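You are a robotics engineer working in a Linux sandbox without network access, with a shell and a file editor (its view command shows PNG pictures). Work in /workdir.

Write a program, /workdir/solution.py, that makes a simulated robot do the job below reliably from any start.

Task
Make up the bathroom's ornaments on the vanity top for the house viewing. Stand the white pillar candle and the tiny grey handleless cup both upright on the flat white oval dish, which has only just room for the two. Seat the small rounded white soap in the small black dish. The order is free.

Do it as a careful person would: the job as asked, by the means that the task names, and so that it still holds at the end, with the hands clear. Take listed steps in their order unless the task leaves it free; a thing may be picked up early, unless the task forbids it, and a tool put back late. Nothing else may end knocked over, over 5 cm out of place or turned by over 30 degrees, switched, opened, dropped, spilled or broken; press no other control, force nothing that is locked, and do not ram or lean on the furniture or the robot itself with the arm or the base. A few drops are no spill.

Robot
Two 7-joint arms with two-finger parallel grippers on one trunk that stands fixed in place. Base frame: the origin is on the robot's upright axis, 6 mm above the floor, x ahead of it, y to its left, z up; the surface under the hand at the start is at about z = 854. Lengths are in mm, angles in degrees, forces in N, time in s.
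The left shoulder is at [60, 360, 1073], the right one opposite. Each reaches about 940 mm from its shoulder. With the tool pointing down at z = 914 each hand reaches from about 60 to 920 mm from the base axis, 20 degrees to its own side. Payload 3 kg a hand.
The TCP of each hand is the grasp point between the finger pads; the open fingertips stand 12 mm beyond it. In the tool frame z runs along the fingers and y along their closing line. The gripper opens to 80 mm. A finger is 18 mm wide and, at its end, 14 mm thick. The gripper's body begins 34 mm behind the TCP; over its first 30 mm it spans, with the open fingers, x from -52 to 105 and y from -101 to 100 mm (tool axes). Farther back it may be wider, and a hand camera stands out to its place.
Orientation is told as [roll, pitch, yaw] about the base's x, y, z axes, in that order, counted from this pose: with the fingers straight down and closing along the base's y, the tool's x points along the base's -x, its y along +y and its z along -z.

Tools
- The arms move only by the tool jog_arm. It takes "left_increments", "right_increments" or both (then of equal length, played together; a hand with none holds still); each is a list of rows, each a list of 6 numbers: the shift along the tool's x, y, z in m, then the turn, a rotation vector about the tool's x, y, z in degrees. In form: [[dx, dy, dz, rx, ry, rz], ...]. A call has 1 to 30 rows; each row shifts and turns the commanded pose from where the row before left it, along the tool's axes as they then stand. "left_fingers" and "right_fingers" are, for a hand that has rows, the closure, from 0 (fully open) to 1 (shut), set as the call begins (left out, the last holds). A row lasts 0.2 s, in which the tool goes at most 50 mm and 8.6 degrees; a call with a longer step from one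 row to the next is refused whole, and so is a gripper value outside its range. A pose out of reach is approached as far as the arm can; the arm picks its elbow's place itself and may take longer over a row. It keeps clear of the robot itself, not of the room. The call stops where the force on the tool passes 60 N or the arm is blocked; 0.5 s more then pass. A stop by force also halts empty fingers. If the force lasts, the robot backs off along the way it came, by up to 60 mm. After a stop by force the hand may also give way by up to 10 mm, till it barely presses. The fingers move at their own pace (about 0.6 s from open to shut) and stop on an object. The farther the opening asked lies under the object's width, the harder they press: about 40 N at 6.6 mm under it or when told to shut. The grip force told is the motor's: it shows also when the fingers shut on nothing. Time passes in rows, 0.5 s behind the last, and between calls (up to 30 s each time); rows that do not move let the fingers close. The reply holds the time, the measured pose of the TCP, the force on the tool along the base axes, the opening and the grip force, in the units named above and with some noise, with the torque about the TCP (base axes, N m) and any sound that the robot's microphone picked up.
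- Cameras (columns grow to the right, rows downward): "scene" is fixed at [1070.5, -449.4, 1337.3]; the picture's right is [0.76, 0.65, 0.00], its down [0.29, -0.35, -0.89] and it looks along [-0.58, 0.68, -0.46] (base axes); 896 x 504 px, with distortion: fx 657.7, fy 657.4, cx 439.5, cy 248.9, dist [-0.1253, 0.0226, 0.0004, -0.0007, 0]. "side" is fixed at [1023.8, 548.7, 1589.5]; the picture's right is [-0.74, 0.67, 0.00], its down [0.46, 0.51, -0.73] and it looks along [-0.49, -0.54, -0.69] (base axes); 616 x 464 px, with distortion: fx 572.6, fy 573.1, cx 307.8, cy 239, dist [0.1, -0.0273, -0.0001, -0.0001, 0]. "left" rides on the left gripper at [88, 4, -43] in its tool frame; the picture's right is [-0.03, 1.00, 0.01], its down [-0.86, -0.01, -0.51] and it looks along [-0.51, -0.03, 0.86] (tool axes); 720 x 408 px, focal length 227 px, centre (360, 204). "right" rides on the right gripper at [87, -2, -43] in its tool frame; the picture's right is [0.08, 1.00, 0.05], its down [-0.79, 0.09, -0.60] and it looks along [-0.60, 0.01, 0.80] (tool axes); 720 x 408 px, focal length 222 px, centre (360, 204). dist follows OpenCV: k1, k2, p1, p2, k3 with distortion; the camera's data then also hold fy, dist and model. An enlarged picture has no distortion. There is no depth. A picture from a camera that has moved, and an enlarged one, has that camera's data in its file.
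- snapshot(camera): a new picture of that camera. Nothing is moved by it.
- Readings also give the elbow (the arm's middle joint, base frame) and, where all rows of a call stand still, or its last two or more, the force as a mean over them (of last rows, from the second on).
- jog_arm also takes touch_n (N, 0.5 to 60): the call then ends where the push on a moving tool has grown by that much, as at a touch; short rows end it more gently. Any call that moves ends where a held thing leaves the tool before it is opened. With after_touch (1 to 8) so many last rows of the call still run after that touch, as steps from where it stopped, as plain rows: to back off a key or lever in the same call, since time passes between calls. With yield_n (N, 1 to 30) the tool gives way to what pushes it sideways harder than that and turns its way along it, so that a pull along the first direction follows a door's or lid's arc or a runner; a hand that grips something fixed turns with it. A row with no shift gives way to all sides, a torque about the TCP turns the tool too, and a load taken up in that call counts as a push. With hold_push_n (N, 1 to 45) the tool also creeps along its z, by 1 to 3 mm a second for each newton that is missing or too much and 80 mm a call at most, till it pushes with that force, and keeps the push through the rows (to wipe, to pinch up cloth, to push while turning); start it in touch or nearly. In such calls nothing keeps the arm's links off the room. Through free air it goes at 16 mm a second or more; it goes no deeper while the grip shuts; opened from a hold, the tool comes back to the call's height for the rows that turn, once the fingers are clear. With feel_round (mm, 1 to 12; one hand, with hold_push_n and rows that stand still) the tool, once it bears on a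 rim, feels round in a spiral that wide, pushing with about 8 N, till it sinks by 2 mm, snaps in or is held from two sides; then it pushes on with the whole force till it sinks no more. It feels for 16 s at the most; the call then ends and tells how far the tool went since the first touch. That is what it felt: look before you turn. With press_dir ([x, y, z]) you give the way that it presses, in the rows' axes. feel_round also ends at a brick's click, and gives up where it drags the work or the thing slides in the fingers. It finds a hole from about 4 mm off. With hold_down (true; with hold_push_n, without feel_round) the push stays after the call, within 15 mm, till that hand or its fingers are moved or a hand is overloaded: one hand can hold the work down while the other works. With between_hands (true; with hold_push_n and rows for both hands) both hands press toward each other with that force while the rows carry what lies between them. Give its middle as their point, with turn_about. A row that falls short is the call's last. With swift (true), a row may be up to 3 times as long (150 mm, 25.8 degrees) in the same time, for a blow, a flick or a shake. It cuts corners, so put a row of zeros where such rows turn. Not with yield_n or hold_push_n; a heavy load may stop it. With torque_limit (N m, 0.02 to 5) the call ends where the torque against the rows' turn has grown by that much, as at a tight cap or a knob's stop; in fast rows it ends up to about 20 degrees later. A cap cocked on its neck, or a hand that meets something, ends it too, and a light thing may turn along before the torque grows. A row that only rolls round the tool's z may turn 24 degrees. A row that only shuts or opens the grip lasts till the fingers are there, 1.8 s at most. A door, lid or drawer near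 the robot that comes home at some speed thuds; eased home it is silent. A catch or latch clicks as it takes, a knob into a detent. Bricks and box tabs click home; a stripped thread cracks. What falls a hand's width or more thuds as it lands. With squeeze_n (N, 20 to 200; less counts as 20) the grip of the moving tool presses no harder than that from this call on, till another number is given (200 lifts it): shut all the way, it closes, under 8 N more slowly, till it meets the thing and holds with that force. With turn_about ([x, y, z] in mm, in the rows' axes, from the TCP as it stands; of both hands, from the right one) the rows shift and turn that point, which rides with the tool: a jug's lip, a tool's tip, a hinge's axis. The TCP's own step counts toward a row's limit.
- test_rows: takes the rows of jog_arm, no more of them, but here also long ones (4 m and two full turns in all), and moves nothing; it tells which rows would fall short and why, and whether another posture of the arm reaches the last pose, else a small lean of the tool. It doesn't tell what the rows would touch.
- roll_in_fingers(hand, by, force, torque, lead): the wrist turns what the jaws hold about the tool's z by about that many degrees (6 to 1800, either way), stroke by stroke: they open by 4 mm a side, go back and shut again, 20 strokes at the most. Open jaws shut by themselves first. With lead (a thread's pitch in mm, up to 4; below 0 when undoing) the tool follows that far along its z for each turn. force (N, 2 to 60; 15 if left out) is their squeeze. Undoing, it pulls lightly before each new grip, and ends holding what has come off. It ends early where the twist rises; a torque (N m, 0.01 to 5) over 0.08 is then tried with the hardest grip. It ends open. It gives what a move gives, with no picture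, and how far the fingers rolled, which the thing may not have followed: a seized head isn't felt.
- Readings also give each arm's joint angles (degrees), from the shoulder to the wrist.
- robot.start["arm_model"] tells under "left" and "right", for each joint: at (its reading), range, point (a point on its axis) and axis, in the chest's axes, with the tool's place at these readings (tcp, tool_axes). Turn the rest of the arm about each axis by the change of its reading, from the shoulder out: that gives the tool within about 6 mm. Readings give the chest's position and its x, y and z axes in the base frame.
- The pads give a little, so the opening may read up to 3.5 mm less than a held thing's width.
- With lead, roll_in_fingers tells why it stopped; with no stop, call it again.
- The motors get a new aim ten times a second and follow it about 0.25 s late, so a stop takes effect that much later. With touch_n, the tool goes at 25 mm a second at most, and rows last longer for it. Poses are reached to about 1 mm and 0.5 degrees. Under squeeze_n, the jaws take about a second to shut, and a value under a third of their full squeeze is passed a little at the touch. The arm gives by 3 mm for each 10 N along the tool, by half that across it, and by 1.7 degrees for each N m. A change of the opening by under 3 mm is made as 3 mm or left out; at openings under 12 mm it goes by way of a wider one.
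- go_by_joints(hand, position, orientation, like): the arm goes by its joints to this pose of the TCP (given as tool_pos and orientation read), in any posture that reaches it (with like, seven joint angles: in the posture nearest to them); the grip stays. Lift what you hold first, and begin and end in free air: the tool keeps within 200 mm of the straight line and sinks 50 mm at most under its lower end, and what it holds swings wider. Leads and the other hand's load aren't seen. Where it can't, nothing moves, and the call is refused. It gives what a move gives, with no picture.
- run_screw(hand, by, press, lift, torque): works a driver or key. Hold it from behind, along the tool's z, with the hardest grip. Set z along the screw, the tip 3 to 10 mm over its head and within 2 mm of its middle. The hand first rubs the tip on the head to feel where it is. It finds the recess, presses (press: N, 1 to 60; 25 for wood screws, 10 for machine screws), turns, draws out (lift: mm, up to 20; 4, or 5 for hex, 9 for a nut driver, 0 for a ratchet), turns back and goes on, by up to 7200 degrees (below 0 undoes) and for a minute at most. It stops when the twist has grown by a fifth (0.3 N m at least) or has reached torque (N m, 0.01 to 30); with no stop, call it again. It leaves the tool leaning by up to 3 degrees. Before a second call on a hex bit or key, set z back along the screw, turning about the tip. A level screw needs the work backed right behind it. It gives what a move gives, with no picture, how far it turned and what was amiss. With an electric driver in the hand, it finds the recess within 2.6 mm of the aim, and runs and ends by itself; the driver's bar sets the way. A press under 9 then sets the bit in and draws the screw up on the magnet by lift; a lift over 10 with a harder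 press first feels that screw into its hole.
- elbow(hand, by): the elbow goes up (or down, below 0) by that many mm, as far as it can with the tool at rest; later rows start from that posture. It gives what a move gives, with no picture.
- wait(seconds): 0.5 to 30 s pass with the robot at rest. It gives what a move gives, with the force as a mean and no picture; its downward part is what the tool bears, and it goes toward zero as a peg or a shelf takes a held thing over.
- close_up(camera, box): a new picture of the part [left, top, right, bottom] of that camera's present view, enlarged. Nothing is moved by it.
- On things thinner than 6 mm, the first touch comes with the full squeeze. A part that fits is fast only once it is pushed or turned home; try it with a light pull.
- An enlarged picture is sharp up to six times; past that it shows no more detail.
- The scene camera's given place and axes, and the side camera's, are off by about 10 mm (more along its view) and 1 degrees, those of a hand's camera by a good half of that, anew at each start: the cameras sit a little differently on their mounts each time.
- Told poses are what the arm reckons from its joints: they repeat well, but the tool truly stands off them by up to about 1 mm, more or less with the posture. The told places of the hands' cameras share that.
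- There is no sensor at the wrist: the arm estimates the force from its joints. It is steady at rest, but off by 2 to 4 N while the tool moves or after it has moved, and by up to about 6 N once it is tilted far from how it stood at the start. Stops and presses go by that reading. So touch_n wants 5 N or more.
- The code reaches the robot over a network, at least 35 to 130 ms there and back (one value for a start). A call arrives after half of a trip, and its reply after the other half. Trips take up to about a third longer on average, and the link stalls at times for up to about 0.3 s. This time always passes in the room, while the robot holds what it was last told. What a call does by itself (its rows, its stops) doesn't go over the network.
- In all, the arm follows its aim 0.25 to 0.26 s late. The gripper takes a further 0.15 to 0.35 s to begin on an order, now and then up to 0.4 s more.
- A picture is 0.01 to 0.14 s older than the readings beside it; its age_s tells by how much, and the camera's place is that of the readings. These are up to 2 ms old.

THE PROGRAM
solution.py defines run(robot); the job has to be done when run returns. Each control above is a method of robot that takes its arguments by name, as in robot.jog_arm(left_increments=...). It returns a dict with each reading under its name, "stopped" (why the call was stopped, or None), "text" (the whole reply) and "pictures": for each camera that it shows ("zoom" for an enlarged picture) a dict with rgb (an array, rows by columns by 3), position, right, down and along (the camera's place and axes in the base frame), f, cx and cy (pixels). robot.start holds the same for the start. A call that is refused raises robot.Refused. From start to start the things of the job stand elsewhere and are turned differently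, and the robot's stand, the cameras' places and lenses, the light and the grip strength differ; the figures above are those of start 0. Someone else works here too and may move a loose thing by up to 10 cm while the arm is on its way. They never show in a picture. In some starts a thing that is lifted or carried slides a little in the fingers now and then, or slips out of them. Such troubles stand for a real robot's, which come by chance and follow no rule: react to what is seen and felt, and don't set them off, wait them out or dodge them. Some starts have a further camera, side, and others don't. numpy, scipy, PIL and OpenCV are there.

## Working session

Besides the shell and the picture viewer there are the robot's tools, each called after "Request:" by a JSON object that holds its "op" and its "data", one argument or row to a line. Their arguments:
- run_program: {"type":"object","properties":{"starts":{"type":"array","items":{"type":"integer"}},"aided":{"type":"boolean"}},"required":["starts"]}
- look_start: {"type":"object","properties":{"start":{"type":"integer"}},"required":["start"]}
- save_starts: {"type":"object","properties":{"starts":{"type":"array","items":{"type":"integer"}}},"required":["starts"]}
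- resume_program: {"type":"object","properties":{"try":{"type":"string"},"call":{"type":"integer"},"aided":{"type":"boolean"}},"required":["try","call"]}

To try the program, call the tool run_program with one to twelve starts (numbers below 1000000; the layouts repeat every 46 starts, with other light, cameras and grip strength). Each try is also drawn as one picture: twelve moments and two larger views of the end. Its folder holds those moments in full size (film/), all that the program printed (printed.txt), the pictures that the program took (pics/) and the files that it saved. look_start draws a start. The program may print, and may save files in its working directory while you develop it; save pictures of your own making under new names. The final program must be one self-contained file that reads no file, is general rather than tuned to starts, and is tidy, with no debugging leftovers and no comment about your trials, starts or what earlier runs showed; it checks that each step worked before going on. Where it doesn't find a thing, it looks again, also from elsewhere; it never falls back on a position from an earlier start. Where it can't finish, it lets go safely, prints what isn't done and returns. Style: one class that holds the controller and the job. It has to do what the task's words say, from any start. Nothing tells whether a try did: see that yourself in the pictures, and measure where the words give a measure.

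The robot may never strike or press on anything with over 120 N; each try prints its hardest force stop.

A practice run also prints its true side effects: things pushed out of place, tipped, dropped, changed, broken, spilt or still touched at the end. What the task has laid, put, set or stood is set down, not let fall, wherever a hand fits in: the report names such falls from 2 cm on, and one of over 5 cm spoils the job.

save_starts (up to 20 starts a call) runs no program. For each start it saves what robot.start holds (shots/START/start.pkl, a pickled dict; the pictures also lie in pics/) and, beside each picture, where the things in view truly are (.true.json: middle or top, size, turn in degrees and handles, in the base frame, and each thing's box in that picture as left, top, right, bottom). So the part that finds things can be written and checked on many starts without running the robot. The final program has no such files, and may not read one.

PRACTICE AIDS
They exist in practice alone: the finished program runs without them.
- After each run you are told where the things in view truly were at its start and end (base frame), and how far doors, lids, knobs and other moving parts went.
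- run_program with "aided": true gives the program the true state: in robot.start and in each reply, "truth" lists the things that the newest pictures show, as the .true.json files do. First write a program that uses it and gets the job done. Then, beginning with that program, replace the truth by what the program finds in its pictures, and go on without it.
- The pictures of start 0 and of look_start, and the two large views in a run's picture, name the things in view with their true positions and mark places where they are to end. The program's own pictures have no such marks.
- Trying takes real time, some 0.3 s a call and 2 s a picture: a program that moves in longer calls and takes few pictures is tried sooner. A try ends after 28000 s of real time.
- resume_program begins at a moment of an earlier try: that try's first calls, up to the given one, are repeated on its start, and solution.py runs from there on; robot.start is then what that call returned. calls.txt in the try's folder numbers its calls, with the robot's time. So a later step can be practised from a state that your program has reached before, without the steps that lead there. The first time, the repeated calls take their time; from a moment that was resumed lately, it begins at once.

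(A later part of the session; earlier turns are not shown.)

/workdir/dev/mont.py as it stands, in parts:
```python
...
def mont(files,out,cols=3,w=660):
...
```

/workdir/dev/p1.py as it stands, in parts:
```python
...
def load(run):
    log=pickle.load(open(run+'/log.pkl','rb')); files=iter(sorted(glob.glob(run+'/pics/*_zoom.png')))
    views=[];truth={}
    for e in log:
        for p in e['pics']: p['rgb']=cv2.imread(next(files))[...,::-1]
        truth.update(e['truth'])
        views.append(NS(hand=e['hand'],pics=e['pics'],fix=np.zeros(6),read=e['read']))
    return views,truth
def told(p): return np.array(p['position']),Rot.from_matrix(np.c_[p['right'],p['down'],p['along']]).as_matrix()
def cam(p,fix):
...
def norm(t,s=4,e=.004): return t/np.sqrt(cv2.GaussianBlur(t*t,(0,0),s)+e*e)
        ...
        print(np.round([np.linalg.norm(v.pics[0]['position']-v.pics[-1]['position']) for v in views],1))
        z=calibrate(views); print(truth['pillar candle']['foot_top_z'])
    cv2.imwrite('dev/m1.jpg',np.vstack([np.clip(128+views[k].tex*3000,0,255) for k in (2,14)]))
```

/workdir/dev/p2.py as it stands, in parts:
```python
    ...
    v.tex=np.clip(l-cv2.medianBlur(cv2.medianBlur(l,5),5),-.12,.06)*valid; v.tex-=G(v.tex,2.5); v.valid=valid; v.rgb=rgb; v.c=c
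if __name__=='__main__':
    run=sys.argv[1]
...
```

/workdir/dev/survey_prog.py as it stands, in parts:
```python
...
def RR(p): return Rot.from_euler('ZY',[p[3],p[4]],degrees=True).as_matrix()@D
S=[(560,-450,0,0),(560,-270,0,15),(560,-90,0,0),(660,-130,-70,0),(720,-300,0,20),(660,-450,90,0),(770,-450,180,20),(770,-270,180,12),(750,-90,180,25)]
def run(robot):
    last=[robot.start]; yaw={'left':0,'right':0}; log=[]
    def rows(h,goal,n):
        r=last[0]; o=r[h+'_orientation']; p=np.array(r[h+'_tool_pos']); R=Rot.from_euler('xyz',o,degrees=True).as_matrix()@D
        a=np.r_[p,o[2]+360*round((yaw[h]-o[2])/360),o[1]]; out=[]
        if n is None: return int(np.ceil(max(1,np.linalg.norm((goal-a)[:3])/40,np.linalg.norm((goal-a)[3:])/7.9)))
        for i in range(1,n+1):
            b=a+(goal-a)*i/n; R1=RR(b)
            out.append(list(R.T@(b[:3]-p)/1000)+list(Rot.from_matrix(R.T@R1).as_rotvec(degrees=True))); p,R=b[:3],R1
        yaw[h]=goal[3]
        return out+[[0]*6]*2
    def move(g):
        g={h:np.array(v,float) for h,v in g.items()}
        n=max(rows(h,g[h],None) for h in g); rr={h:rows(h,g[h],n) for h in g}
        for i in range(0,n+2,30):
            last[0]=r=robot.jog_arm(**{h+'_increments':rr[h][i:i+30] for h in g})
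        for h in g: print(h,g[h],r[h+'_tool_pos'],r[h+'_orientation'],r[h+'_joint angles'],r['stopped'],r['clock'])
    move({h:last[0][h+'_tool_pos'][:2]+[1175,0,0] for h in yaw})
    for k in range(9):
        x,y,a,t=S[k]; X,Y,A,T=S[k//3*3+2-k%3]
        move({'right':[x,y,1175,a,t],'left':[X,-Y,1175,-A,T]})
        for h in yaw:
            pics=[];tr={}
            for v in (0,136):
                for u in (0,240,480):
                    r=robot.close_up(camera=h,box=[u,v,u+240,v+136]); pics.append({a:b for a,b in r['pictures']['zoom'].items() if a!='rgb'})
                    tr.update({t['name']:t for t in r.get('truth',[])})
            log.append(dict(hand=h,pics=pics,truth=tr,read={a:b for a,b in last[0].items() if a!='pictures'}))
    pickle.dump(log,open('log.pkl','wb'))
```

View /workdir/dev/m1.jpg

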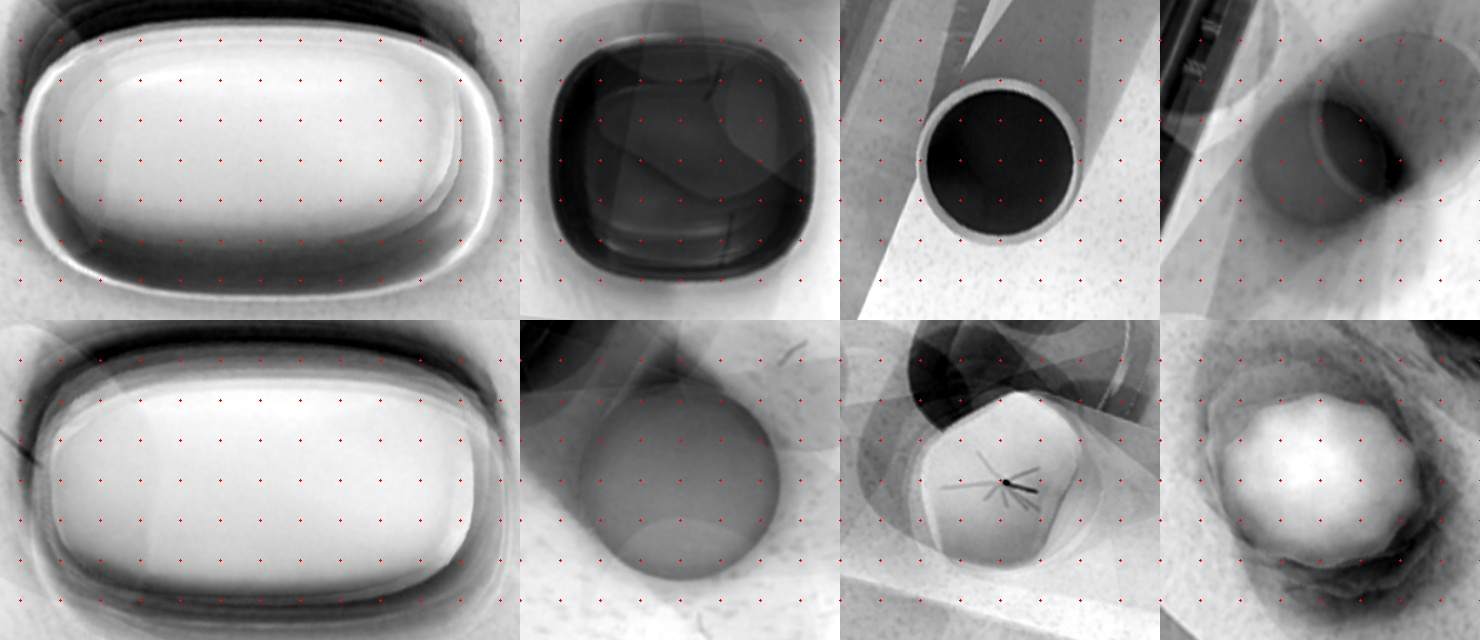

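```bash
mkdir -p /workdir/src; cd /workdir/src; cat > a_head.py <<'E'
"""Stand the candle and the cup on the oval dish and seat the soap in the black dish.

The vanity top is finely speckled and the ornaments are smooth. Matching the speckle between
pictures calibrates the hand cameras and tells where each of them sees bare top. That gives the
outlines of the ornaments and a height map of everything else, in which the moves are planned.

A tool pose is [x, y, z, yaw, tilt] in mm and degrees; the tilt is about the fingers' closing
line and lifts the camera's side of the hand.
"""
from itertools import combinations, product
from types import SimpleNamespace

import cv2
import numpy as np
from scipy import ndimage
from scipy.spatial.transform import Rotation

SIDE = {"left": 1, "right": -1}
UP = np.array([0.0, 0.0, 1.0])
TOOL_DOWN = np.diag([-1.0, 1.0, -1.0])

# The map of the top has 1 mm cells, rows along x and columns along y.
MAP_ORIGIN = np.array([380.0, -700.0])
MAP_SHAPE = (760, 1400)
VOXEL = 4
TALLEST = 272
LAYERS = (0.0, 6.0)  # heights of the bare top and of a cloth that lies on it

# Nominal shapes: rings of (height, half length, half width), and how square the rings are.
SHAPES = {
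    "oval dish": ([(0, 54, 29), (4, 57, 32), (11, 60, 35)], 2.8),
    "black dish": ([(0, 28, 25.5), (4, 31, 28.5), (11, 33.5, 31)], 3.0),
    "candle": ([(0, 23.5, 23.5), (2, 24.7, 24.7), (66, 24.7, 24.7), (72, 22.5, 22.5)], 2.0),
    "cup": ([(0, 16.5, 16.5), (3, 18.3, 18.3), (52, 20.8, 20.8)], 2.0),
    "soap": ([(0, 12, 10), (5, 20, 17), (12, 23.5, 20.3), (19, 24.3, 21), (27, 23, 20),
              (33, 19, 16.5), (38, 8, 7)], 2.0),
}

# Poses from which the right hand surveys the top: x, y, yaw, tilt. The left one mirrors them.
SURVEY = [[(520, -450, 0, 0), (520, -270, 0, -10), (520, -90, 0, 0)],
          [(640, -120, -70, 0), (690, -290, 10, 5), (660, -430, 90, 0)],
          [(800, -450, 180, 20), (790, -270, 180, 12), (790, -90, 180, 25)]]
SURVEY_Z = 1175.0


def blur(image, sigma):
    return cv2.GaussianBlur(image, (0, 0), sigma)


def disc(radius):
    return cv2.getStructuringElement(cv2.MORPH_ELLIPSE, (2 * radius + 1, 2 * radius + 1))


def unit(vectors):
    return vectors / (np.linalg.norm(vectors, axis=-1, keepdims=True) + 1e-9)


def turn(degrees):
    return Rotation.from_rotvec(degrees, degrees=True).as_matrix()


def changed(record, **fields):
    return SimpleNamespace(**{**vars(record), **fields})


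# A thing is a named shape with a foot point, axes, and a scale across and along its own z.

def make_thing(name, foot, axes, scale=(1.0, 1.0)):
    return SimpleNamespace(name=name, foot=np.array(foot, float), axes=axes,
                           scale=np.array(scale), score=0.0)


def extent(thing):
    """Half length, half width and height."""
    return np.max(SHAPES[thing.name][0], axis=0)[[1, 2, 0]] * thing.scale[[0, 0, 1]]


def middle(thing):
    return thing.foot + thing.axes[:, 2] * extent(thing)[2] / 2


def lean(thing):
    return np.degrees(np.arccos(np.clip(thing.axes[2, 2], -1, 1)))


def surface(thing, count=48):
    """Points on the thing's rings."""
    rings, power = SHAPES[thing.name]
    angles = np.arange(count) * 2 * np.pi / count
    ring = np.c_[np.cos(angles), np.sin(angles), np.ones(count)]
    ring[:, :2] /= np.linalg.norm(ring[:, :2], power, axis=1, keepdims=True)
    points = np.vstack([ring * (a, b, z) for z, a, b in rings]) * thing.scale[[0, 0, 1]]
    return thing.foot + points @ thing.axes.T


def distance_to(thing, points):
    """Signed distance of points from the rounded prism that holds the thing."""
    a, b, height = extent(thing)
    corner = b * (2 / SHAPES[thing.name][1]) ** 0.8
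    local = np.abs((points - middle(thing)) @ thing.axes)
    across = np.linalg.norm(np.maximum(local[..., :2] - (a - corner, b - corner), 0), axis=-1)
    across, along = across - corner, local[..., 2] - height / 2
    return (np.hypot(np.maximum(across, 0), np.maximum(along, 0))
            + np.minimum(np.maximum(across, along), 0))


def outline(thing, eye, count=120):
    """Evenly spread points of the thing's silhouette as seen from eye, and outward normals."""
    rays = surface(thing) - eye
    sight = unit(middle(thing) - eye)
    plane = np.linalg.svd(sight[None])[2][1:]
    flat = (rays @ plane.T / (rays @ sight)[:, None]).astype(np.float32)
    hull = cv2.convexHull(flat * 1000, returnPoints=False)[:, 0]
    hull = np.r_[hull, hull[0]]
    arc = np.r_[0, np.cumsum(np.linalg.norm(np.diff(flat[hull], axis=0), axis=1))]
    at = np.interp((np.arange(count) + 0.5) * arc[-1] / count, arc, np.arange(len(hull)))
    first, second = rays[hull[at.astype(int)]], rays[hull[at.astype(int) + 1]]
    normals = unit(np.cross(first, second))
    normals *= -np.sign(normals @ sight)[:, None]
    return eye + first + (at % 1)[:, None] * (second - first), normals


def covers(thing, eye, points):
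    """Which points lie within the thing's silhouette."""
    return ((points - eye) @ outline(thing, eye, 32)[1].T).max(axis=-1) < 2
E
cat > c_see.py <<'E'

    # ---- Pictures and the map of the top ----

    def photograph(self, hand, rows=2):
        """A view of the hand's camera, stitched from threefold enlargements."""
        total = np.zeros((396 * rows + 12, 2112, 3), np.float32)
        weight = np.zeros((*total.shape[:2], 1), np.float32)
        fade = np.outer(*(np.minimum(np.minimum(np.arange(n), np.arange(n)[::-1]) + 0.5, 24)
                          for n in (408, 720)))[..., None].astype(np.float32)
        pictures = []
        for top, left in product(range(0, 132 * rows, 132), (232, 0, 464)):
            reply = self.robot.close_up(camera=hand, box=[left + 8, top, left + 248, top + 136])
            pictures.append(reply["pictures"]["zoom"])
            tile = pictures[-1]["rgb"].astype(np.float32) + 1
            part = np.s_[3 * top:3 * top + 408, 3 * left:3 * left + 720]
            shared = weight[part][..., 0] > 0
            if shared.any():
                tile *= np.median(total[part][shared] / weight[part][shared] / tile[shared], axis=0)
            total[part] += tile * fade
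            weight[part] += fade
        first, colour = pictures[0], total / weight
        eye = np.mean([p["position"] for p in pictures], axis=0)
        axes = np.mean([np.c_[p["right"], p["down"], p["along"]] for p in pictures], axis=0)
        lens = np.array([[first["f"], 0, first["cx"] + 695.5], [0, first["f"], first["cy"] - 0.5],
                         [0, 0, 1]])
        view = SimpleNamespace(hand=hand, told=(eye, Rotation.from_matrix(axes).as_matrix()),
                               lens=lens, shade=np.log(colour.mean(axis=2) + 8),
                               colour=np.log(cv2.pyrDown(cv2.pyrDown(colour)) + 8), bare=None)
        self.correct(view, self.mount[hand])
        return view

    @staticmethod
    def correct(view, error):
        """Apply a shift and a turn, in the camera's own axes, to its told place."""
        eye, axes = view.told
        view.eye, view.axes = eye + axes @ error[:3], axes @ turn(error[3:])

    @staticmethod
    def pixels(view, points):
        """Columns and rows of points in a view, and which of them lie in the picture."""
        rays = (points - view.eye) @ view.axes @ view.lens.T
        at = (rays[..., :2] / np.maximum(rays[..., 2:], 1e-3)).astype(np.float32)
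        limit = np.array(view.shade.shape[::-1], np.float32) - 1
        return np.clip(at, 0, limit), ((at > 0) & (at < limit)).all(axis=-1) & (rays[..., 2] > 1)

    def texture(self, view, height=0.0):
        """The view's fine detail laid onto the map at a height, and the cells that it covers."""
        corner = np.r_[MAP_ORIGIN, self.top + height] - view.eye
        warp = view.lens @ view.axes.T @ np.c_[(0, 1, 0), (1, 0, 0), corner]
        shade = blur(view.shade, 0.35 * view.lens[0, 0] / -corner[2])
        flat = cv2.warpPerspective(shade, warp, MAP_SHAPE[::-1],
                                   flags=cv2.INTER_LINEAR | cv2.WARP_INVERSE_MAP)
        rows, columns = np.ogrid[:MAP_SHAPE[0], :MAP_SHAPE[1]]
        ahead = warp[2, 0] * columns + warp[2, 1] * rows + warp[2, 2] > 0
        steep = np.hypot(rows + corner[0], columns + corner[1]) < -2.2 * corner[2]
        covered = cv2.erode(((flat > 1) & ahead & steep).astype(np.uint8), disc(2)) > 0
        detail = np.clip(flat - cv2.medianBlur(cv2.medianBlur(flat, 5), 5), -0.12, 0.06) * covered
        return (detail - blur(detail, 2.5)) * covered, covered

    def matches(self, first, second, reach, step, half=20):
        """Pairs of points on the top at which two textures show the same patch."""
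        pairs = []
        edge = half + reach
        for row, column in product(*(range(edge, n - edge, step) for n in MAP_SHAPE)):
            patch = first[row - half:row + half + 1, column - half:column + half + 1]
            area = second[row - edge:row + edge + 1, column - edge:column + edge + 1]
            if (patch == 0).mean() > 0.1 or second[row, column] == 0:
                continue
            score = cv2.matchTemplate(np.clip(area, -0.03, 0.03) + 1e-3,
                                      np.clip(patch, -0.03, 0.03), cv2.TM_CCORR_NORMED)
            _, best, _, (j, i) = cv2.minMaxLoc(score)
            if best < 0.35 or not (0 < i < 2 * reach and 0 < j < 2 * reach):
                continue
            fine = [(a - c) / (2 * (a - 2 * b + c) - 1e-9)
                    for a, b, c in (score[i - 1:i + 2, j], score[i, j - 1:j + 2])]
            score[max(i - 3, 0):i + 4, max(j - 3, 0):j + 4] = 0
            if score.max() < 0.5 * best:
                point = np.r_[MAP_ORIGIN + (row, column), self.top]
                pairs.append((point, point + (i + fine[0] - reach, j + fine[1] - reach, 0)))
        return np.reshape(pairs, (-1, 2, 3))

    @staticmethod
    def adjust(gaps, spreads):
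        """The unknowns, of the given usual sizes, that close most of the gaps (n by 2, mm)."""
        values = np.zeros(len(spreads))
        for tolerance in (100, 8, 3, 1, 0.5, 0.3, 0.3):
            gap = gaps(values)
            trust = np.repeat(3 / (1 + (gap ** 2).sum(axis=1) / tolerance ** 2), 2)
            slopes = np.array([(gaps(values + step) - gap).ravel() * 1e3 * trust
                               for step in np.eye(len(values)) * 1e-3])
            values -= np.linalg.solve(slopes @ slopes.T + np.diag(spreads ** -2.0),
                                      slopes @ (gap.ravel() * trust) + values / spreads ** 2)
        return values

    def calibrate(self, views, reach):
        """Find the cameras' mounting errors and the top's height from overlapping views."""
        textures = [self.texture(view)[0] for view in views]
        owners, rays = [], []
        for pair in combinations(range(len(views)), 2):
            if np.linalg.norm(views[pair[0]].eye - views[pair[1]].eye) < 450:
                for points in self.matches(textures[pair[0]], textures[pair[1]], reach, 80):
                    owners.append(pair)
                    rays.append([(p - views[k].eye) @ views[k].axes for k, p in zip(pair, points)])
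        if len(rays) < 40:
            raise RuntimeError("the top's pattern cannot be made out")
        owners, rays = np.array(owners), np.array(rays)
        hands = [list(SIDE).index(view.hand) for view in views]

        def gaps(values):
            errors = values[1:].reshape(-1, 6)
            for view, error in zip(views, errors[hands] + errors[2:]):
                self.correct(view, error)
            eyes = np.array([view.eye for view in views])[owners]
            sights = np.einsum("nkij,nkj->nki", np.array([v.axes for v in views])[owners], rays)
            hits = eyes + sights * (self.top + values[0] - eyes[..., 2:]) / sights[..., 2:]
            return hits[:, 0, :2] - hits[:, 1, :2]

        values = self.adjust(gaps, np.r_[30, np.repeat([6, 0.6] * 2 + [0.5, 0.06] * len(views), 3)])
        gaps(values)
        self.top += values[0]
        self.mount = dict(zip(SIDE, values[1:13].reshape(2, 6)))

    def register(self, view):
        """Take the arm's small error of the moment out of a view by matching it to the map."""
        total, weight = self.pattern[0]
        pairs = self.matches(self.texture(view)[0], total / (weight + 0.2), 6, 30)
        if len(pairs) < 8:
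            return
        rays = (pairs[:, 0] - view.eye) @ view.axes

        def gaps(error):
            self.correct(view, self.mount[view.hand] + error)
            return self.shadow(view, view.eye + rays @ view.axes.T) - pairs[:, 1, :2]

        gaps(self.adjust(gaps, np.repeat([0.5, 0.06], 3)))

    def shadow(self, view, points):
        """Where the sight lines through points meet the top."""
        sights = points - view.eye
        drop = np.minimum(sights[..., 2:], -1e-3)
        return view.eye[:2] + sights[..., :2] * (self.top - view.eye[2]) / drop

    def mark_bare(self, views):
        """Mark in each view where it shows the pattern that the others show there too."""
        for layer, height in enumerate(LAYERS):
            textures, covered = zip(*(self.texture(view, height) for view in views))
            window = 3.0 if layer else 2.0
            weights = [c / (1 + (blur(t * t, window) / 0.025 ** 2) ** 2)
                       for t, c in zip(textures, covered)]
            for last in (False, False, False, True):
                total = self.pattern[layer][0] + sum(w * t for w, t in zip(weights, textures))
                weight = self.pattern[layer][1] + sum(weights)
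                if last:
                    break
                for k, own in enumerate(textures):
                    others = (total - weights[k] * own) / (weight - weights[k] + 0.2)
                    likeness = (2 * blur(own * others, window)
                                / (blur(own * own + others * others, window) + 3e-5))
                    weights[k] = np.clip((likeness - 0.2) / 0.4, 0, 1) * covered[k]
            self.pattern[layer] = total, weight
            for view, agreed, cells in zip(views, weights, covered):
                bare = cv2.morphologyEx((blur(agreed, window - 1) > 0.45).astype(np.uint8),
                                        cv2.MORPH_OPEN, disc(14 if layer else 3))
                _, labels, sizes, _ = cv2.connectedComponentsWithStats(bare)
                bare &= sizes[labels, cv2.CC_STAT_AREA] > 400
                if layer:
                    view.bare |= self.section(view, bare, height, 1, 0)
                else:
                    view.bare, view.covered = bare, cells.astype(np.uint8)

    def section(self, view, image, height, cell, way=cv2.WARP_INVERSE_MAP):
        """Carry a map along the view's sight lines from the top up to a height, or back."""
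        ratio = 1 / max(1 - height / (view.eye[2] - self.top), 1e-3)
        row, column = (view.eye[:2] - MAP_ORIGIN - (cell - 1) / 2) / cell * (1 - ratio)
        return cv2.warpAffine(image, np.array([[ratio, 0, column], [0, ratio, row]]),
                              image.shape[1::-1], flags=cv2.INTER_LINEAR | way)

    def carve(self, views, ceiling):
        """For each voxel: how many views see bare top through it, and how many look through it."""
        heights = range(0, ceiling, VOXEL)
        counts = np.zeros((len(heights), *(n // VOXEL for n in MAP_SHAPE), 2), np.float32)
        for view in views:
            masks = np.dstack([view.bare & view.covered, view.covered]).astype(np.float32)
            masks = cv2.resize(masks, counts.shape[2:0:-1], interpolation=cv2.INTER_AREA)
            for level, height in enumerate(heights):
                counts[level] += self.section(view, masks, height, VOXEL)
        return counts[..., 0], counts[..., 1]

    def voxels(self, points):
        """Level, row and column of points, as fractions."""
        return np.roll(points - np.r_[MAP_ORIGIN + (VOXEL - 1) / 2, self.top], 1, axis=-1) / VOXEL

    def cells(self):
        """The points of the top under the voxels."""
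        rows, columns = np.mgrid[:MAP_SHAPE[0]:VOXEL, :MAP_SHAPE[1]:VOXEL] + (VOXEL - 1) / 2
        return np.dstack([rows, columns, 0 * rows]) + np.r_[MAP_ORIGIN, self.top]

    def map_obstacles(self, free, seen):
        """Keep the distance from all that stands on the top and is no part of the job."""
        solid = free < 0.55 + 0.08 * seen
        bare = cv2.morphologyEx((free[0] > 1.5).astype(np.uint8), cv2.MORPH_OPEN, disc(4))
        worktop = cv2.fillConvexPoly(np.zeros_like(bare), cv2.convexHull(cv2.findNonZero(bare)), 1)
        feet = solid[0] & solid[2] & (cv2.erode(worktop, disc(2)) > 0)
        for thing in self.things.values():
            own = distance_to(thing, self.cells() + UP * (middle(thing)[2] - self.top)) < 9
            feet &= ~own
            bare |= own
        self.elbow_room = cv2.distanceTransform(bare, cv2.DIST_L2, 5) * VOXEL
        feet = cv2.morphologyEx(feet.astype(np.uint8), cv2.MORPH_OPEN, np.ones((2, 2)))
        overhang = cv2.dilate(feet, disc(14))
        heights, grown = np.full(feet.shape, -1), feet
        for level in range(2, len(solid)):
            grown = cv2.dilate(grown, disc(2 if level > 4 else 0)) & solid[level] & overhang
            for thing in self.things.values():
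                if level * VOXEL < extent(thing)[2] + 24:
                    grown &= distance_to(thing, self.cells() + UP * level * VOXEL) > 7
            heights[grown > 0] = level
        levels = np.arange(len(solid) + 16)[:, None, None]
        self.room = (ndimage.distance_transform_edt(levels > heights) * VOXEL).astype(np.float32)

    # ---- Finding the things ----

    def profiles(self, thing, view, offsets):
        """Edge strength and bareness along lines across the thing's outline in a view."""
        points, normals = outline(thing, view.eye)
        lines = points[:, None] + offsets[:, None] * normals[:, None]
        at, inside = self.pixels(view, lines)
        shade = cv2.remap(view.shade, at, None, cv2.INTER_LINEAR)
        step = offsets[1] - offsets[0]
        slope = np.abs(ndimage.gaussian_filter(shade, (1.0, 0.35 / step), (0, 1),
                                               mode=("wrap", "nearest"))) / step
        usable = inside[:, np.abs(offsets) < 4].all(axis=1)
        bare, on_top = np.zeros_like(shade), np.zeros_like(usable)
        if view.bare is not None:
            cells = (self.shadow(view, lines) - MAP_ORIGIN)[..., ::-1].astype(np.float32)
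            bare = cv2.remap(view.bare, cells, None, cv2.INTER_NEAREST).astype(np.float32)
            on_top = cv2.remap(view.covered, cells, None, cv2.INTER_NEAREST).all(axis=1)
        for other in self.things.values():
            if other.name != thing.name and np.linalg.norm(other.foot - thing.foot) < 200:
                on_top &= ~covers(other, view.eye, lines[:, -1])
                nearer = (middle(other) - points) @ unit(middle(other) - view.eye) < 0
                if "dish" in thing.name or "dish" not in other.name:
                    usable &= ~(covers(other, view.eye, points) & nearer)
        return SimpleNamespace(points=points, normals=normals, edge=slope / (slope + 0.05),
                               bare=bare, usable=usable, on_top=on_top & usable)

    def gather(self, thing, views, offsets):
        """The usable profiles of all views together."""
        parts = [vars(self.profiles(thing, view, offsets)) for view in views]
        return SimpleNamespace(**{key: np.concatenate([p[key][p["usable"]] for p in parts])
                                  for key in parts[0]})

    def fit(self, thing, views, freedom, widths=(5, 4, 3, 2, 1.3, 0.9, 0.9)):
        """Move a thing onto its outlines.

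        Each row of freedom is one way in which it may change, by a usual amount:
        a shift (3), a turn about its middle (3, radians) and a growth (across, along).
        """
        offsets = np.arange(-10, 10.1, 0.25)
        spent = np.zeros(len(freedom))
        for width in widths:
            seen = self.gather(thing, views, offsets)
            border = ndimage.gaussian_filter1d(seen.bare, 8, axis=1, order=1, mode="nearest") * 20
            evidence = np.exp(7 * seen.edge + 2.5 * border * seen.on_top[:, None])
            belief = evidence * np.exp(-0.5 * (offsets / width) ** 2)
            belief /= belief.sum(axis=1, keepdims=True)
            shift = belief @ offsets
            trust = 0.1 * (belief * seen.edge).sum(axis=1) / (belief @ offsets ** 2 - shift ** 2 + 0.5)
            centre = middle(thing)
            growth = ((seen.points - thing.foot) @ thing.axes) * (seen.normals @ thing.axes)
            slopes = np.c_[seen.normals, np.cross(seen.points - centre, seen.normals),
                           growth[:, :2].sum(axis=1), growth[:, 2]] @ freedom.T
            amount = np.linalg.solve(slopes.T * trust @ slopes + np.eye(len(freedom)),
                                     slopes.T @ (trust * shift) - spent)
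            spent += amount
            step = amount @ freedom
            spin = turn(np.degrees(step[3:6]))
            thing = changed(thing, foot=centre + step[:3] + spin @ (thing.foot - centre),
                            axes=spin @ thing.axes, scale=thing.scale * (1 + step[6:]))
        return self.judge(thing, views)

    def judge(self, thing, views):
        """Score a thing: an edge along its outline, bare top outside of it and none inside."""
        offsets = np.arange(-8, 8.1, 0.25)
        seen = self.gather(thing, views, offsets)
        bare = seen.bare[seen.on_top]
        edge = seen.edge[:, np.abs(offsets) <= 1].max(axis=1).sum() / (len(seen.edge) + 10)
        outside = bare[:, offsets > 5].max(axis=1).sum() / (len(bare) + 10)
        inside = bare[:, offsets < -4].mean(axis=1).sum() / (len(bare) + 10)
        return changed(thing, edge=edge, outside=outside, inside=inside,
                       score=edge + outside - 5 * inside)

    def tone(self, thing, views):
        """Log brightness and tint of the thing's upper face against the bare top around it."""
        ring = surface(thing, 12)[-12:]
        centre = ring.mean(axis=0)
        face = centre + 0.6 * (ring - centre)
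        around = np.r_[middle(thing)[:2], self.top] + (extent(thing)[0] + 25) * turn(
            np.outer(np.arange(0, 360, 15), UP))[:, 0]
        rows, columns = np.clip(around[:, :2] - MAP_ORIGIN, 0, np.subtract(MAP_SHAPE, 1)).astype(int).T
        ratios = []
        for view in views:
            colours = []
            for points in (face, around[view.bare[rows, columns] > 0]):
                at, inside = self.pixels(view, points)
                at = (at[inside] / 4).astype(int)
                colours.append(view.colour[at[:, 1], at[:, 0]])
            if min(map(len, colours)) > 4:
                ratios.append(np.median(colours[0], axis=0) - np.median(colours[1], axis=0))
        ratio = np.median(ratios, axis=0) if ratios else np.zeros(3)
        return ratio.mean(), np.ptp(ratio)

    def candidates(self, models, free, seen, allowed, count):
        """The places where one of the models best fills the space that no view saw through."""
        share = np.pad(free / (seen + 0.1), ((0, 0), (20, 20), (20, 20)))
        scores = []
        for model in models:
            skin = surface(model, 12)
            away = unit(skin - middle(model))
            score = np.zeros(free.shape[1:], np.float32)
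            for points, worth in ((skin + 9 * away, 1), (skin - 6 * away, -2),
                                  ((skin + 2 * middle(model)) / 3, -2)):
                for row, column, level in np.round(points / VOXEL).astype(int) + (20, 20, 0):
                    score += worth / len(skin) * share[max(level, 0), row:row + score.shape[0],
                                                       column:column + score.shape[1]]
            scores.append(score)
        best, cells = np.max(scores, axis=0) * allowed, self.cells()
        peaks = np.argwhere((best == ndimage.maximum_filter(best, 9)) & (best > 0.1))
        peaks = sorted(map(tuple, peaks), key=lambda peak: -best[peak])[:count]
        chosen = [models[np.argmax([score[peak] for score in scores])] for peak in peaks]
        return [changed(model, foot=model.foot + cells[peak]) for model, peak in zip(chosen, peaks)]
E
cd /workdir; python3 - <<'E'
s=open('dev/survey_prog.py').read()
s=s.replace("S=[(560,-450,0,0),(560,-270,0,15),(560,-90,0,0),(660,-130,-70,0),(720,-300,0,20),(660,-450,90,0),(770,-450,180,20),(770,-270,180,12),(750,-90,180,25)]","S=[(520, -450, 0, 0), (520, -270, 0, -10), (520, -90, 0, 0),(640, -120, -70, 0), (690, -290, 10, 5), (660, -430, 90, 0),(800, -450, 180, 20), (790, -270, 180, 12), (790, -90, 180, 25)]")
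s=s.replace("for h in g: print(h,g[h]","for h in g:\n            if r['stopped'] or np.linalg.norm(g[h][:3]-r[h+'_tool_pos'])>3: print(h,g[h]")
s=s.replace("(0,136)","(0,132)").replace("(0,240,480)","(240,8,472)").replace("[[0]*6]*2","[[0]*6]*5").replace("n+2","n+5")
open('dev/survey_prog.py','w').write(s); open('solution.py','w').write(s)
E
rm -r runs/003*
```

```text
(no output)
```

Request:
{"op": "run_program", "data": {
  "starts": [1,3,4,7,12,17],
  "aided": true
}}

```text
start 1: the program ran to its end; ended at 45 s after 119 calls; force stops 0; side effects: none; picture: runs/004_start1/film.png
truly, at the start (base frame, mm): pillar candle middle [763.0, 293.0, 908.0], turned -74.0 degrees; oval candle dish middle [691.0, 155.0, 875.0], turned -36.0 degrees; votive cup middle [700.0, 21.0, 895.0], turned 77.0 degrees; guest soap middle [808.0, -189.0, 888.0], turned 50.0 degrees; guest soap dish top [803.0, -84.0, 873.0], turned 79.0 degrees; body lotion pump bottle pump middle [648.0, -114.0, 1068.0], slid to -0.0 (shut 0.0, open 13.0); body lotion pump bottle middle [640.0, -120.0, 958.0], turned -141.0 degrees; small soap dish middle [803.0, -84.0, 875.0], turned 79.0 degrees; measuring jug middle [927.0, 434.0, 942.0], turned -46.0 degrees
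truly, at the end (base frame, mm): pillar candle middle [763.0, 293.0, 908.0], turned -74.0 degrees; oval candle dish middle [691.0, 155.0, 875.0], turned -36.0 degrees; votive cup middle [700.0, 21.0, 895.0], turned 77.0 degrees; guest soap middle [808.0, -189.0, 888.0], turned 50.0 degrees; guest soap dish top [803.0, -84.0, 873.0], turned 79.0 degrees; body lotion pump bottle pump middle [648.0, -114.0, 1068.0], slid to -0.0 (shut 0.0, open 13.0); measuring jug middle [927.0, 434.0, 942.0], turned -46.0 degrees; body lotion pump bottle middle [640.0, -120.0, 958.0], turned -141.0 degrees; small soap dish middle [803.0, -84.0, 875.0], turned 79.0 degrees; sponge middle [857.0, 603.0, 886.0]; spray bottle trigger middle [1120.0, 526.0, 1095.0], turned to -0.0 degrees (shut 0.0, open 20.0); rubber duck middle [1008.0, 595.0, 907.0], turned -126.0 degrees; wide-tooth comb middle [1027.0, -61.0, 872.0], turned 64.0 degrees; rinsing cup middle [857.0, 734.0, 909.0], turned -166.0 degrees; spray bottle middle [1155.0, 516.0, 1004.0], turned -16.0 degrees; hair dryer middle [1032.0, -335.0, 899.0], turned 95.0 degrees
truly, parts that move: body lotion pump bottle pump slides from 0 (shut) to 13 (open) mm: -0 at the start, -0 to -0 on the way, -0 at the end; hair dryer switch slides from 0 (shut) to 18 (open) mm: -0 at the start, -0 to -0 on the way, -0 at the end; spray bottle trigger turns from 0 (shut) to 20 (open) degrees: -0 at the start, -0 to -0 on the way, -0 at the end; top left vanity drawer slides from 0 (shut) to 615 (open) mm: 0 at the start, 0 to 0 on the way, 0 at the end
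right [ 800. -450. 1175.  180.   20.] [731.8, -446.2, 1173.4] [-1.2, 10.4, 137.1] [-19.8, 16.3, 16.4, 85.0, -10.6, 70.6, -138.9] None 34.2
left [ 790.   90. 1175. -180.   25.] [701.0, 116.6, 1172.5] [3.1, 12.8, -53.8] [24.9, 36.8, -2.0, 48.9, -8.2, 103.6, -32.2] None 34.2

start 3: the program ran to its end; ended at 42 s after 119 calls; force stops 0; side effects: none; picture: runs/004_start3/film.png
truly, at the start (base frame, mm): pillar candle middle [577.0, 21.0, 902.0], turned -14.0 degrees; oval candle dish middle [707.0, 75.0, 870.0], turned 124.0 degrees; votive cup middle [692.0, 200.0, 890.0], turned -4.0 degrees; guest soap middle [626.0, -357.0, 883.0], turned 42.0 degrees; guest soap dish top [748.0, -293.0, 868.0], turned 3.0 degrees; lid middle [601.0, -146.0, 1066.0], turned 143.0 degrees; mouthwash bottle middle [601.0, -146.0, 971.0], turned 143.0 degrees; small soap dish middle [748.0, -293.0, 870.0], turned 3.0 degrees; hair dryer middle [936.0, -437.0, 894.0], turned 90.0 degrees
truly, at the end (base frame, mm): pillar candle middle [577.0, 21.0, 902.0], turned -14.0 degrees; oval candle dish middle [707.0, 75.0, 870.0], turned 124.0 degrees; votive cup middle [692.0, 200.0, 890.0], turned -4.0 degrees; guest soap middle [626.0, -357.0, 883.0], turned 42.0 degrees; guest soap dish top [748.0, -293.0, 868.0], turned 3.0 degrees; lid middle [601.0, -146.0, 1066.0], turned 143.0 degrees; measuring jug middle [912.0, 362.0, 937.0], turned -31.0 degrees; mouthwash bottle middle [601.0, -146.0, 971.0], turned 143.0 degrees; sponge middle [796.0, 521.0, 880.0]; spray bottle trigger middle [1098.0, 413.0, 1089.0], turned to -0.0 degrees (shut 0.0, open 20.0); rinsing cup middle [855.0, 643.0, 904.0], turned -171.0 degrees; wide-tooth comb middle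 [910.0, -187.0, 867.0], turned -98.0 degrees; rubber duck middle [993.0, 491.0, 902.0], turned -131.0 degrees; small soap dish middle [748.0, -293.0, 870.0], turned 3.0 degrees; nail brush middle [995.0, 621.0, 881.0], turned 109.0 degrees; face cloth middle [953.0, 103.0, 867.0], its own corners [[1102.0, -41.0, 867.0], [1098.0, 241.0, 868.0], [813.0, 242.0, 867.0], [817.0, -40.0, 869.0]], 100% lying open
truly, parts that move: spray bottle trigger turns from 0 (shut) to 20 (open) degrees: -0 at the start, -0 to -0 on the way, -0 at the end; hair dryer switch slides from 0 (shut) to 18 (open) mm: -0 at the start, -0 to -0 on the way, -0 at the end; top right vanity drawer slides from 0 (shut) to 615 (open) mm: 0 at the start, 0 to 0 on the way, 0 at the end
right [ 800. -450. 1175.  180.   20.] [732.0, -446.6, 1173.6] [-1.0, 10.5, 137.5] [-22.3, 16.6, 19.4, 84.9, -11.8, 70.8, -138.6] None 32.2
left [ 790.   90. 1175. -180.   25.] [701.9, 116.7, 1171.9] [3.2, 13.4, -58.0] [27.4, 36.7, -6.2, 49.5, -6.9, 102.9, -37.2] None 32.2

start 4: the program ran to its end; ended at 51 s after 119 calls; force stops 0; side effects: none; picture: runs/004_start4/film.png
truly, at the start (base frame, mm): pillar candle middle [647.0, -16.0, 901.0], turned 75.0 degrees; oval candle dish middle [733.0, 119.0, 868.0], turned 29.0 degrees; votive cup middle [587.0, 150.0, 888.0], turned -22.0 degrees; guest soap middle [771.0, -108.0, 881.0], turned -137.0 degrees; guest soap dish top [687.0, -83.0, 866.0], turned -168.0 degrees; shampoo cap middle [673.0, -262.0, 1073.0], turned -133.0 degrees; lid middle [720.0, 370.0, 953.0], turned -100.0 degrees; pill bottle middle [720.0, 370.0, 910.0], turned -100.0 degrees; shampoo bottle middle [673.0, -262.0, 970.0], turned -133.0 degrees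; small soap dish middle [687.0, -83.0, 868.0], turned -168.0 degrees
truly, at the end (base frame, mm): pillar candle middle [647.0, -16.0, 901.0], turned 75.0 degrees; oval candle dish middle [733.0, 119.0, 868.0], turned 29.0 degrees; votive cup middle [587.0, 150.0, 888.0], turned -22.0 degrees; guest soap middle [771.0, -108.0, 881.0], turned -137.0 degrees; guest soap dish top [687.0, -83.0, 866.0], turned -168.0 degrees; shampoo cap middle [673.0, -262.0, 1073.0], turned -133.0 degrees; lid middle [720.0, 370.0, 953.0], turned -100.0 degrees; measuring jug middle [946.0, 462.0, 935.0], turned -14.0 degrees; pill bottle middle [720.0, 370.0, 910.0], turned -100.0 degrees; shampoo bottle middle [673.0, -262.0, 970.0], turned -133.0 degrees; small soap dish middle [687.0, -83.0, 868.0], turned -168.0 degrees; wide-tooth comb middle [945.0, -112.0, 865.0], turned 161.0 degrees; sponge middle [884.0, 617.0, 879.0]; hair dryer middle [995.0, -331.0, 892.0], turned 91.0 degrees; rinsing cup middle [893.0, 747.0, 902.0], turned -169.0 degrees; spray bottle middle [1175.0, 509.0, 997.0], turned -19.0 degrees
truly, parts that move: fan switch turns from -7 (shut) to 7 (open) degrees: -7 at the start, -7 to -7 on the way, -7 at the end; hair dryer switch slides from 0 (shut) to 18 (open) mm: -0 at the start, -0 to -0 on the way, -0 at the end
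right [ 800. -450. 1175.  180.   20.] [732.1, -446.3, 1173.1] [-1.0, 10.5, 137.5] [-15.8, 16.1, 11.7, 85.0, -9.4, 70.5, -139.9] None 37.9
left [ 790.   90. 1175. -180.   25.] [701.2, 115.6, 1173.0] [3.6, 13.1, -54.9] [25.1, 36.8, -1.9, 48.8, -9.0, 103.6, -33.2] None 37.9

start 7: the program ran to its end; ended at 48 s after 119 calls; force stops 0; side effects: none; picture: runs/004_start7/film.png
truly, at the start (base frame, mm): pillar candle middle [883.0, -61.0, 901.0], turned 76.0 degrees; oval candle dish middle [638.0, 98.0, 869.0], turned -8.0 degrees; votive cup middle [641.0, 326.0, 889.0], turned 109.0 degrees; guest soap middle [733.0, -128.0, 882.0], turned 125.0 degrees; guest soap dish top [850.0, 28.0, 867.0], turned 100.0 degrees; junior shampoo bottle flip lid middle [737.0, 448.0, 1063.0], turned to -0.0 degrees (shut 0.0, open 150.0); junior shampoo bottle middle [737.0, 448.0, 960.0], turned 135.0 degrees; measuring jug middle [926.0, 539.0, 935.0], turned -29.0 degrees
truly, at the end (base frame, mm): pillar candle middle [883.0, -61.0, 901.0], turned 76.0 degrees; oval candle dish middle [638.0, 98.0, 869.0], turned -8.0 degrees; votive cup middle [641.0, 326.0, 889.0], turned 109.0 degrees; guest soap middle [733.0, -128.0, 882.0], turned 125.0 degrees; guest soap dish top [850.0, 28.0, 867.0], turned 100.0 degrees; junior shampoo bottle flip lid middle [737.0, 448.0, 1063.0], turned to -0.0 degrees (shut 0.0, open 150.0); junior shampoo bottle middle [737.0, 448.0, 960.0], turned 135.0 degrees; measuring jug middle [926.0, 539.0, 935.0], turned -29.0 degrees; small soap dish middle [850.0, 28.0, 869.0], turned 100.0 degrees; sponge middle [842.0, 666.0, 879.0]; wide-tooth comb middle [975.0, 3.0, 865.0], turned 84.0 degrees; hair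 dryer middle [996.0, -276.0, 893.0], turned 94.0 degrees; face cloth middle [978.0, 264.0, 866.0], its own corners [[1136.0, 130.0, 866.0], [1114.0, 411.0, 867.0], [829.0, 393.0, 866.0], [852.0, 112.0, 868.0]], 100% lying open; rubber duck middle [993.0, 654.0, 901.0], turned -127.0 degrees; hair dryer switch middle [1018.0, -318.0, 910.0], slid to -0.0 (shut 0.0, open 18.0); spray bottle middle [1137.0, 572.0, 998.0], turned -17.0 degrees
truly, parts that move: junior shampoo bottle flip lid turns from 0 (shut) to 150 (open) degrees: -0 at the start, -0 to -0 on the way, -0 at the end; hair dryer switch slides from 0 (shut) to 18 (open) mm: -0 at the start, -0 to -0 on the way, -0 at the end; top left vanity drawer slides from 0 (shut) to 615 (open) mm: 0 at the start, 0 to 0 on the way, 0 at the end; top right vanity drawer slides from 0 (shut) to 615 (open) mm: 0 at the start, 0 to 0 on the way, 0 at the end
right [ 800. -450. 1175.  180.   20.] [731.1, -446.4, 1174.1] [-1.1, 10.6, 137.5] [-17.9, 15.9, 14.1, 85.4, -10.0, 70.3, -139.6] None 35.8
left [ 790.   90. 1175. -180.   25.] [701.4, 116.1, 1172.8] [3.3, 12.9, -54.7] [24.8, 36.9, -1.6, 48.8, -8.8, 103.6, -33.0] None 35.8

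start 12: the program ran to its end; ended at 49 s after 119 calls; force stops 0; side effects: none; picture: runs/004_start12/film.png
truly, at the start (base frame, mm): pillar candle middle [737.0, 107.0, 905.0], turned 17.0 degrees; oval candle dish middle [631.0, 261.0, 873.0], turned -122.0 degrees; votive cup middle [739.0, -281.0, 893.0], turned -65.0 degrees; guest soap middle [569.0, -95.0, 886.0], turned 169.0 degrees; guest soap dish top [781.0, -95.0, 871.0], turned 101.0 degrees; box of bandages middle [570.0, -289.0, 919.0], turned -57.0 degrees; small soap dish middle [781.0, -95.0, 873.0], turned 101.0 degrees; measuring jug middle [816.0, 398.0, 939.0], turned -121.0 degrees; funnel middle [664.0, 510.0, 929.0], turned -17.0 degrees
truly, at the end (base frame, mm): pillar candle middle [737.0, 107.0, 905.0], turned 17.0 degrees; oval candle dish middle [631.0, 261.0, 873.0], turned -122.0 degrees; votive cup middle [739.0, -281.0, 893.0], turned -65.0 degrees; guest soap middle [569.0, -95.0, 886.0], turned 169.0 degrees; guest soap dish top [781.0, -95.0, 871.0], turned 101.0 degrees; measuring jug middle [816.0, 398.0, 939.0], turned -121.0 degrees; small soap dish middle [781.0, -95.0, 873.0], turned 101.0 degrees; sponge middle [814.0, 546.0, 883.0]; funnel middle [664.0, 510.0, 929.0], turned -17.0 degrees; rubber duck middle [964.0, 529.0, 904.0], turned -129.0 degrees; wide-tooth comb middle [931.0, -129.0, 869.0], turned -85.0 degrees; rinsing cup middle [821.0, 676.0, 907.0], turned -169.0 degrees; spray bottle middle [1106.0, 442.0, 1002.0], turned -19.0 degrees; nail brush middle [962.0, 659.0, 884.0], turned 111.0 degrees; box of bandages middle [570.0, -289.0, 919.0], turned -57.0 degrees; face cloth middle [936.0, 139.0, 870.0], its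 own corners [[1090.0, 0.0, 870.0], [1077.0, 282.0, 871.0], [792.0, 274.0, 870.0], [805.0, -8.0, 871.0]], 100% lying open
truly, parts that move: hair dryer switch slides from 0 (shut) to 18 (open) mm: -0 at the start, -0 to -0 on the way, -0 at the end; top left vanity drawer slides from 0 (shut) to 615 (open) mm: 0 at the start, 0 to 0 on the way, 0 at the end; top right vanity drawer slides from 0 (shut) to 615 (open) mm: 0 at the start, 0 to 0 on the way, 0 at the end
right [ 800. -450. 1175.  180.   20.] [731.4, -446.0, 1173.9] [-1.1, 10.6, 137.3] [-17.8, 15.9, 14.1, 85.3, -10.1, 70.4, -139.3] None 37.0
left [ 790.   90. 1175. -180.   25.] [701.5, 115.9, 1172.8] [3.3, 12.9, -54.2] [26.7, 37.0, -5.2, 48.7, -6.7, 103.6, -33.4] None 37.0

start 17: the program ran to its end; ended at 44 s after 119 calls; force stops 0; side effects: none; picture: runs/004_start17/film.png
truly, at the start (base frame, mm): pillar candle middle [610.0, -163.0, 898.0], turned 94.0 degrees; oval candle dish middle [765.0, 119.0, 866.0], turned 51.0 degrees; votive cup middle [659.0, 201.0, 886.0], turned -24.0 degrees; guest soap middle [568.0, -408.0, 879.0], turned -9.0 degrees; guest soap dish top [667.0, -43.0, 864.0], turned 11.0 degrees; lid middle [752.0, -378.0, 1100.0], turned -58.0 degrees; cleaner bottle middle [752.0, -378.0, 984.0], turned -58.0 degrees; toilet roll middle [705.0, 415.0, 910.0], turned 33.0 degrees; toilet roll middle [781.0, -204.0, 910.0], turned -168.0 degrees; measuring jug middle [874.0, 397.0, 933.0], turned -26.0 degrees; small soap dish middle [667.0, -43.0, 866.0], turned 11.0 degrees
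truly, at the end (base frame, mm): pillar candle middle [610.0, -163.0, 898.0], turned 94.0 degrees; oval candle dish middle [765.0, 119.0, 866.0], turned 51.0 degrees; votive cup middle [659.0, 201.0, 886.0], turned -24.0 degrees; guest soap middle [568.0, -408.0, 879.0], turned -9.0 degrees; guest soap dish top [667.0, -43.0, 864.0], turned 11.0 degrees; measuring jug middle [874.0, 397.0, 933.0], turned -26.0 degrees; toilet roll middle [705.0, 415.0, 910.0], turned 33.0 degrees; toilet roll middle [781.0, -204.0, 910.0], turned -168.0 degrees; lid middle [752.0, -378.0, 1100.0], turned -58.0 degrees; sponge middle [898.0, 518.0, 876.0]; small soap dish middle [667.0, -43.0, 866.0], turned 11.0 degrees; cleaner bottle middle [752.0, -378.0, 984.0], turned -58.0 degrees; rinsing cup middle [917.0, 647.0, 900.0], turned -174.0 degrees; wide-tooth comb middle [966.0, -199.0, 863.0], turned -107.0 degrees; rubber duck middle [1046.0, 487.0, 898.0], turned -134.0 degrees; face cloth middle [981.0, 102.0, 863.0], its own corners [[1120.0, -51.0, 863.0], [1134.0, 231.0, 864.0], [850.0, 249.0, 863.0], [836.0, -33.0, 865.0]], 100% lying open
truly, parts that move: hair dryer switch slides from 0 (shut) to 18 (open) mm: -0 at the start, -0 to -0 on the way, -0 at the end; top right vanity drawer slides from 0 (shut) to 615 (open) mm: 0 at the start, 0 to 0 on the way, 0 at the end
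right [ 800. -450. 1175.  180.   20.] [730.9, -446.2, 1173.7] [-0.8, 11.0, 137.2] [-19.5, 16.0, 16.2, 85.5, -11.2, 70.3, -138.6] None 33.3
left [ 790.   90. 1175. -180.   25.] [700.8, 115.9, 1172.9] [3.6, 13.3, -53.8] [26.0, 37.1, -3.7, 48.4, -7.9, 104.1, -32.6] None 33.3
```

```bash
cd /workdir; cat > dev/off.py <<'E'
import sys,pickle,glob,time,cv2,numpy as np,os
np.set_printoptions(suppress=True,linewidth=200,precision=2)
src=open('/workdir/src/a_head.py').read()+"\nclass Job:\n    pass\n"+open('/workdir/src/c_see.py').read()
exec(compile(src,'sol','exec'))
NAMES={'oval dish':'oval candle dish','black dish':'small soap dish','candle':'pillar candle','cup':'votive cup','soap':'guest soap'}
class Fake:
    def __init__(s,run):
        s.log=pickle.load(open(run+'/log.pkl','rb')); s.files=iter(sorted(glob.glob(run+'/pics/*_zoom.png'))); s.p=iter([p for e in s.log for p in e['pics']])
        s.truth={}
        for e in s.log: s.truth.update(e['truth'])
    def close_up(s,camera,box): return {'pictures':{'zoom':dict(next(s.p),rgb=cv2.imread(next(s.files))[...,::-1])}}
def prep(run):
    j=Job(); j.robot=Fake(run); j.top=860.; j.mount={h:np.zeros(6) for h in SIDE}; j.pattern=[(0,0),(0,0)]; j.things={}
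    T=[time.time()]
    views=[j.photograph(e['hand']) for e in j.robot.log]; T+=[time.time()]
    j.calibrate(views,40); j.calibrate(views,6);T+=[time.time()]
    j.mark_bare(views);T+=[time.time()]
    free,seen=j.carve(views,TALLEST);T+=[time.time()]
    print(run,'top',round(j.top,1),j.robot.truth['pillar candle']['foot_top_z'][0],np.diff(T))
    return j,views,free,seen
if __name__=='__main__':
  ims=[]
  for run in sys.argv[1:]:
    j,views,free,seen=prep(run); found={}
    for name in SHAPES:
        t=j.robot.truth[NAMES[name]]
        yaws={'oval dish':range(0,180,15),'black dish':range(0,180,30),'soap':(0,60,120)}.get(name,[0])
        c=j.candidates([make_thing(name,(0,0,0),turn(UP*y)) for y in yaws],free,seen,1,4)
        F=np.diag([5,5,0,0,0,.3,.04,.04])
        c=sorted([j.fit(x,views,F) for x in c],key=lambda x:-x.score)
        def d(x): return f"{middle(x)-t['centre']} {(np.degrees(np.arctan2(x.axes[1,0],x.axes[0,0]))-t['yaw']+90)%180-90:.0f} {x.scale} e{x.edge:.2f} o{x.outside:.2f} i{x.inside:.2f} {np.array(j.tone(x,views))}"
        print(' ',name,d(c[0]),'||',' '.join(f'{x.score:.2f}' for x in c))
        found[name]=min(c,key=lambda x:np.linalg.norm(middle(x)-t['centre']))
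    j.things=found; t0=time.time(); j.map_obstacles(free,seen)
    H=(j.room==0).sum(0)*4
    im=cv2.resize(cv2.applyColorMap(np.clip(H*255/280,0,255).astype(np.uint8),cv2.COLORMAP_TURBO),None,fx=2,fy=2,interpolation=0)
    for n,t in j.robot.truth.items():
        if 'foot_top_z' in t and t['foot_top_z'][1]>j.top:
            r,c=((np.array(t['centre'][:2])-MAP_ORIGIN)/4).astype(int)
            if 0<=r<190 and 0<=c<350: cv2.putText(im,f"{t['foot_top_z'][1]-j.top:.0f}/{H[r,c]}",(2*c,2*r),0,.4,(255,255,255)); cv2.circle(im,(2*c,2*r),2,(255,255,255))
    ims.append(im); del views
  from mont import mont
  mont(ims,'dev/m1.jpg',2,700)
E
rm dev/m1.jpg; /usr/bin/env time -v python3 dev/off.py runs/004_start* 2>&1 | grep -v "^\s[A-LN-Z]" || python3 dev/off.py runs/004_start*
```

```text
env: ‘time’: No such file or directory
```

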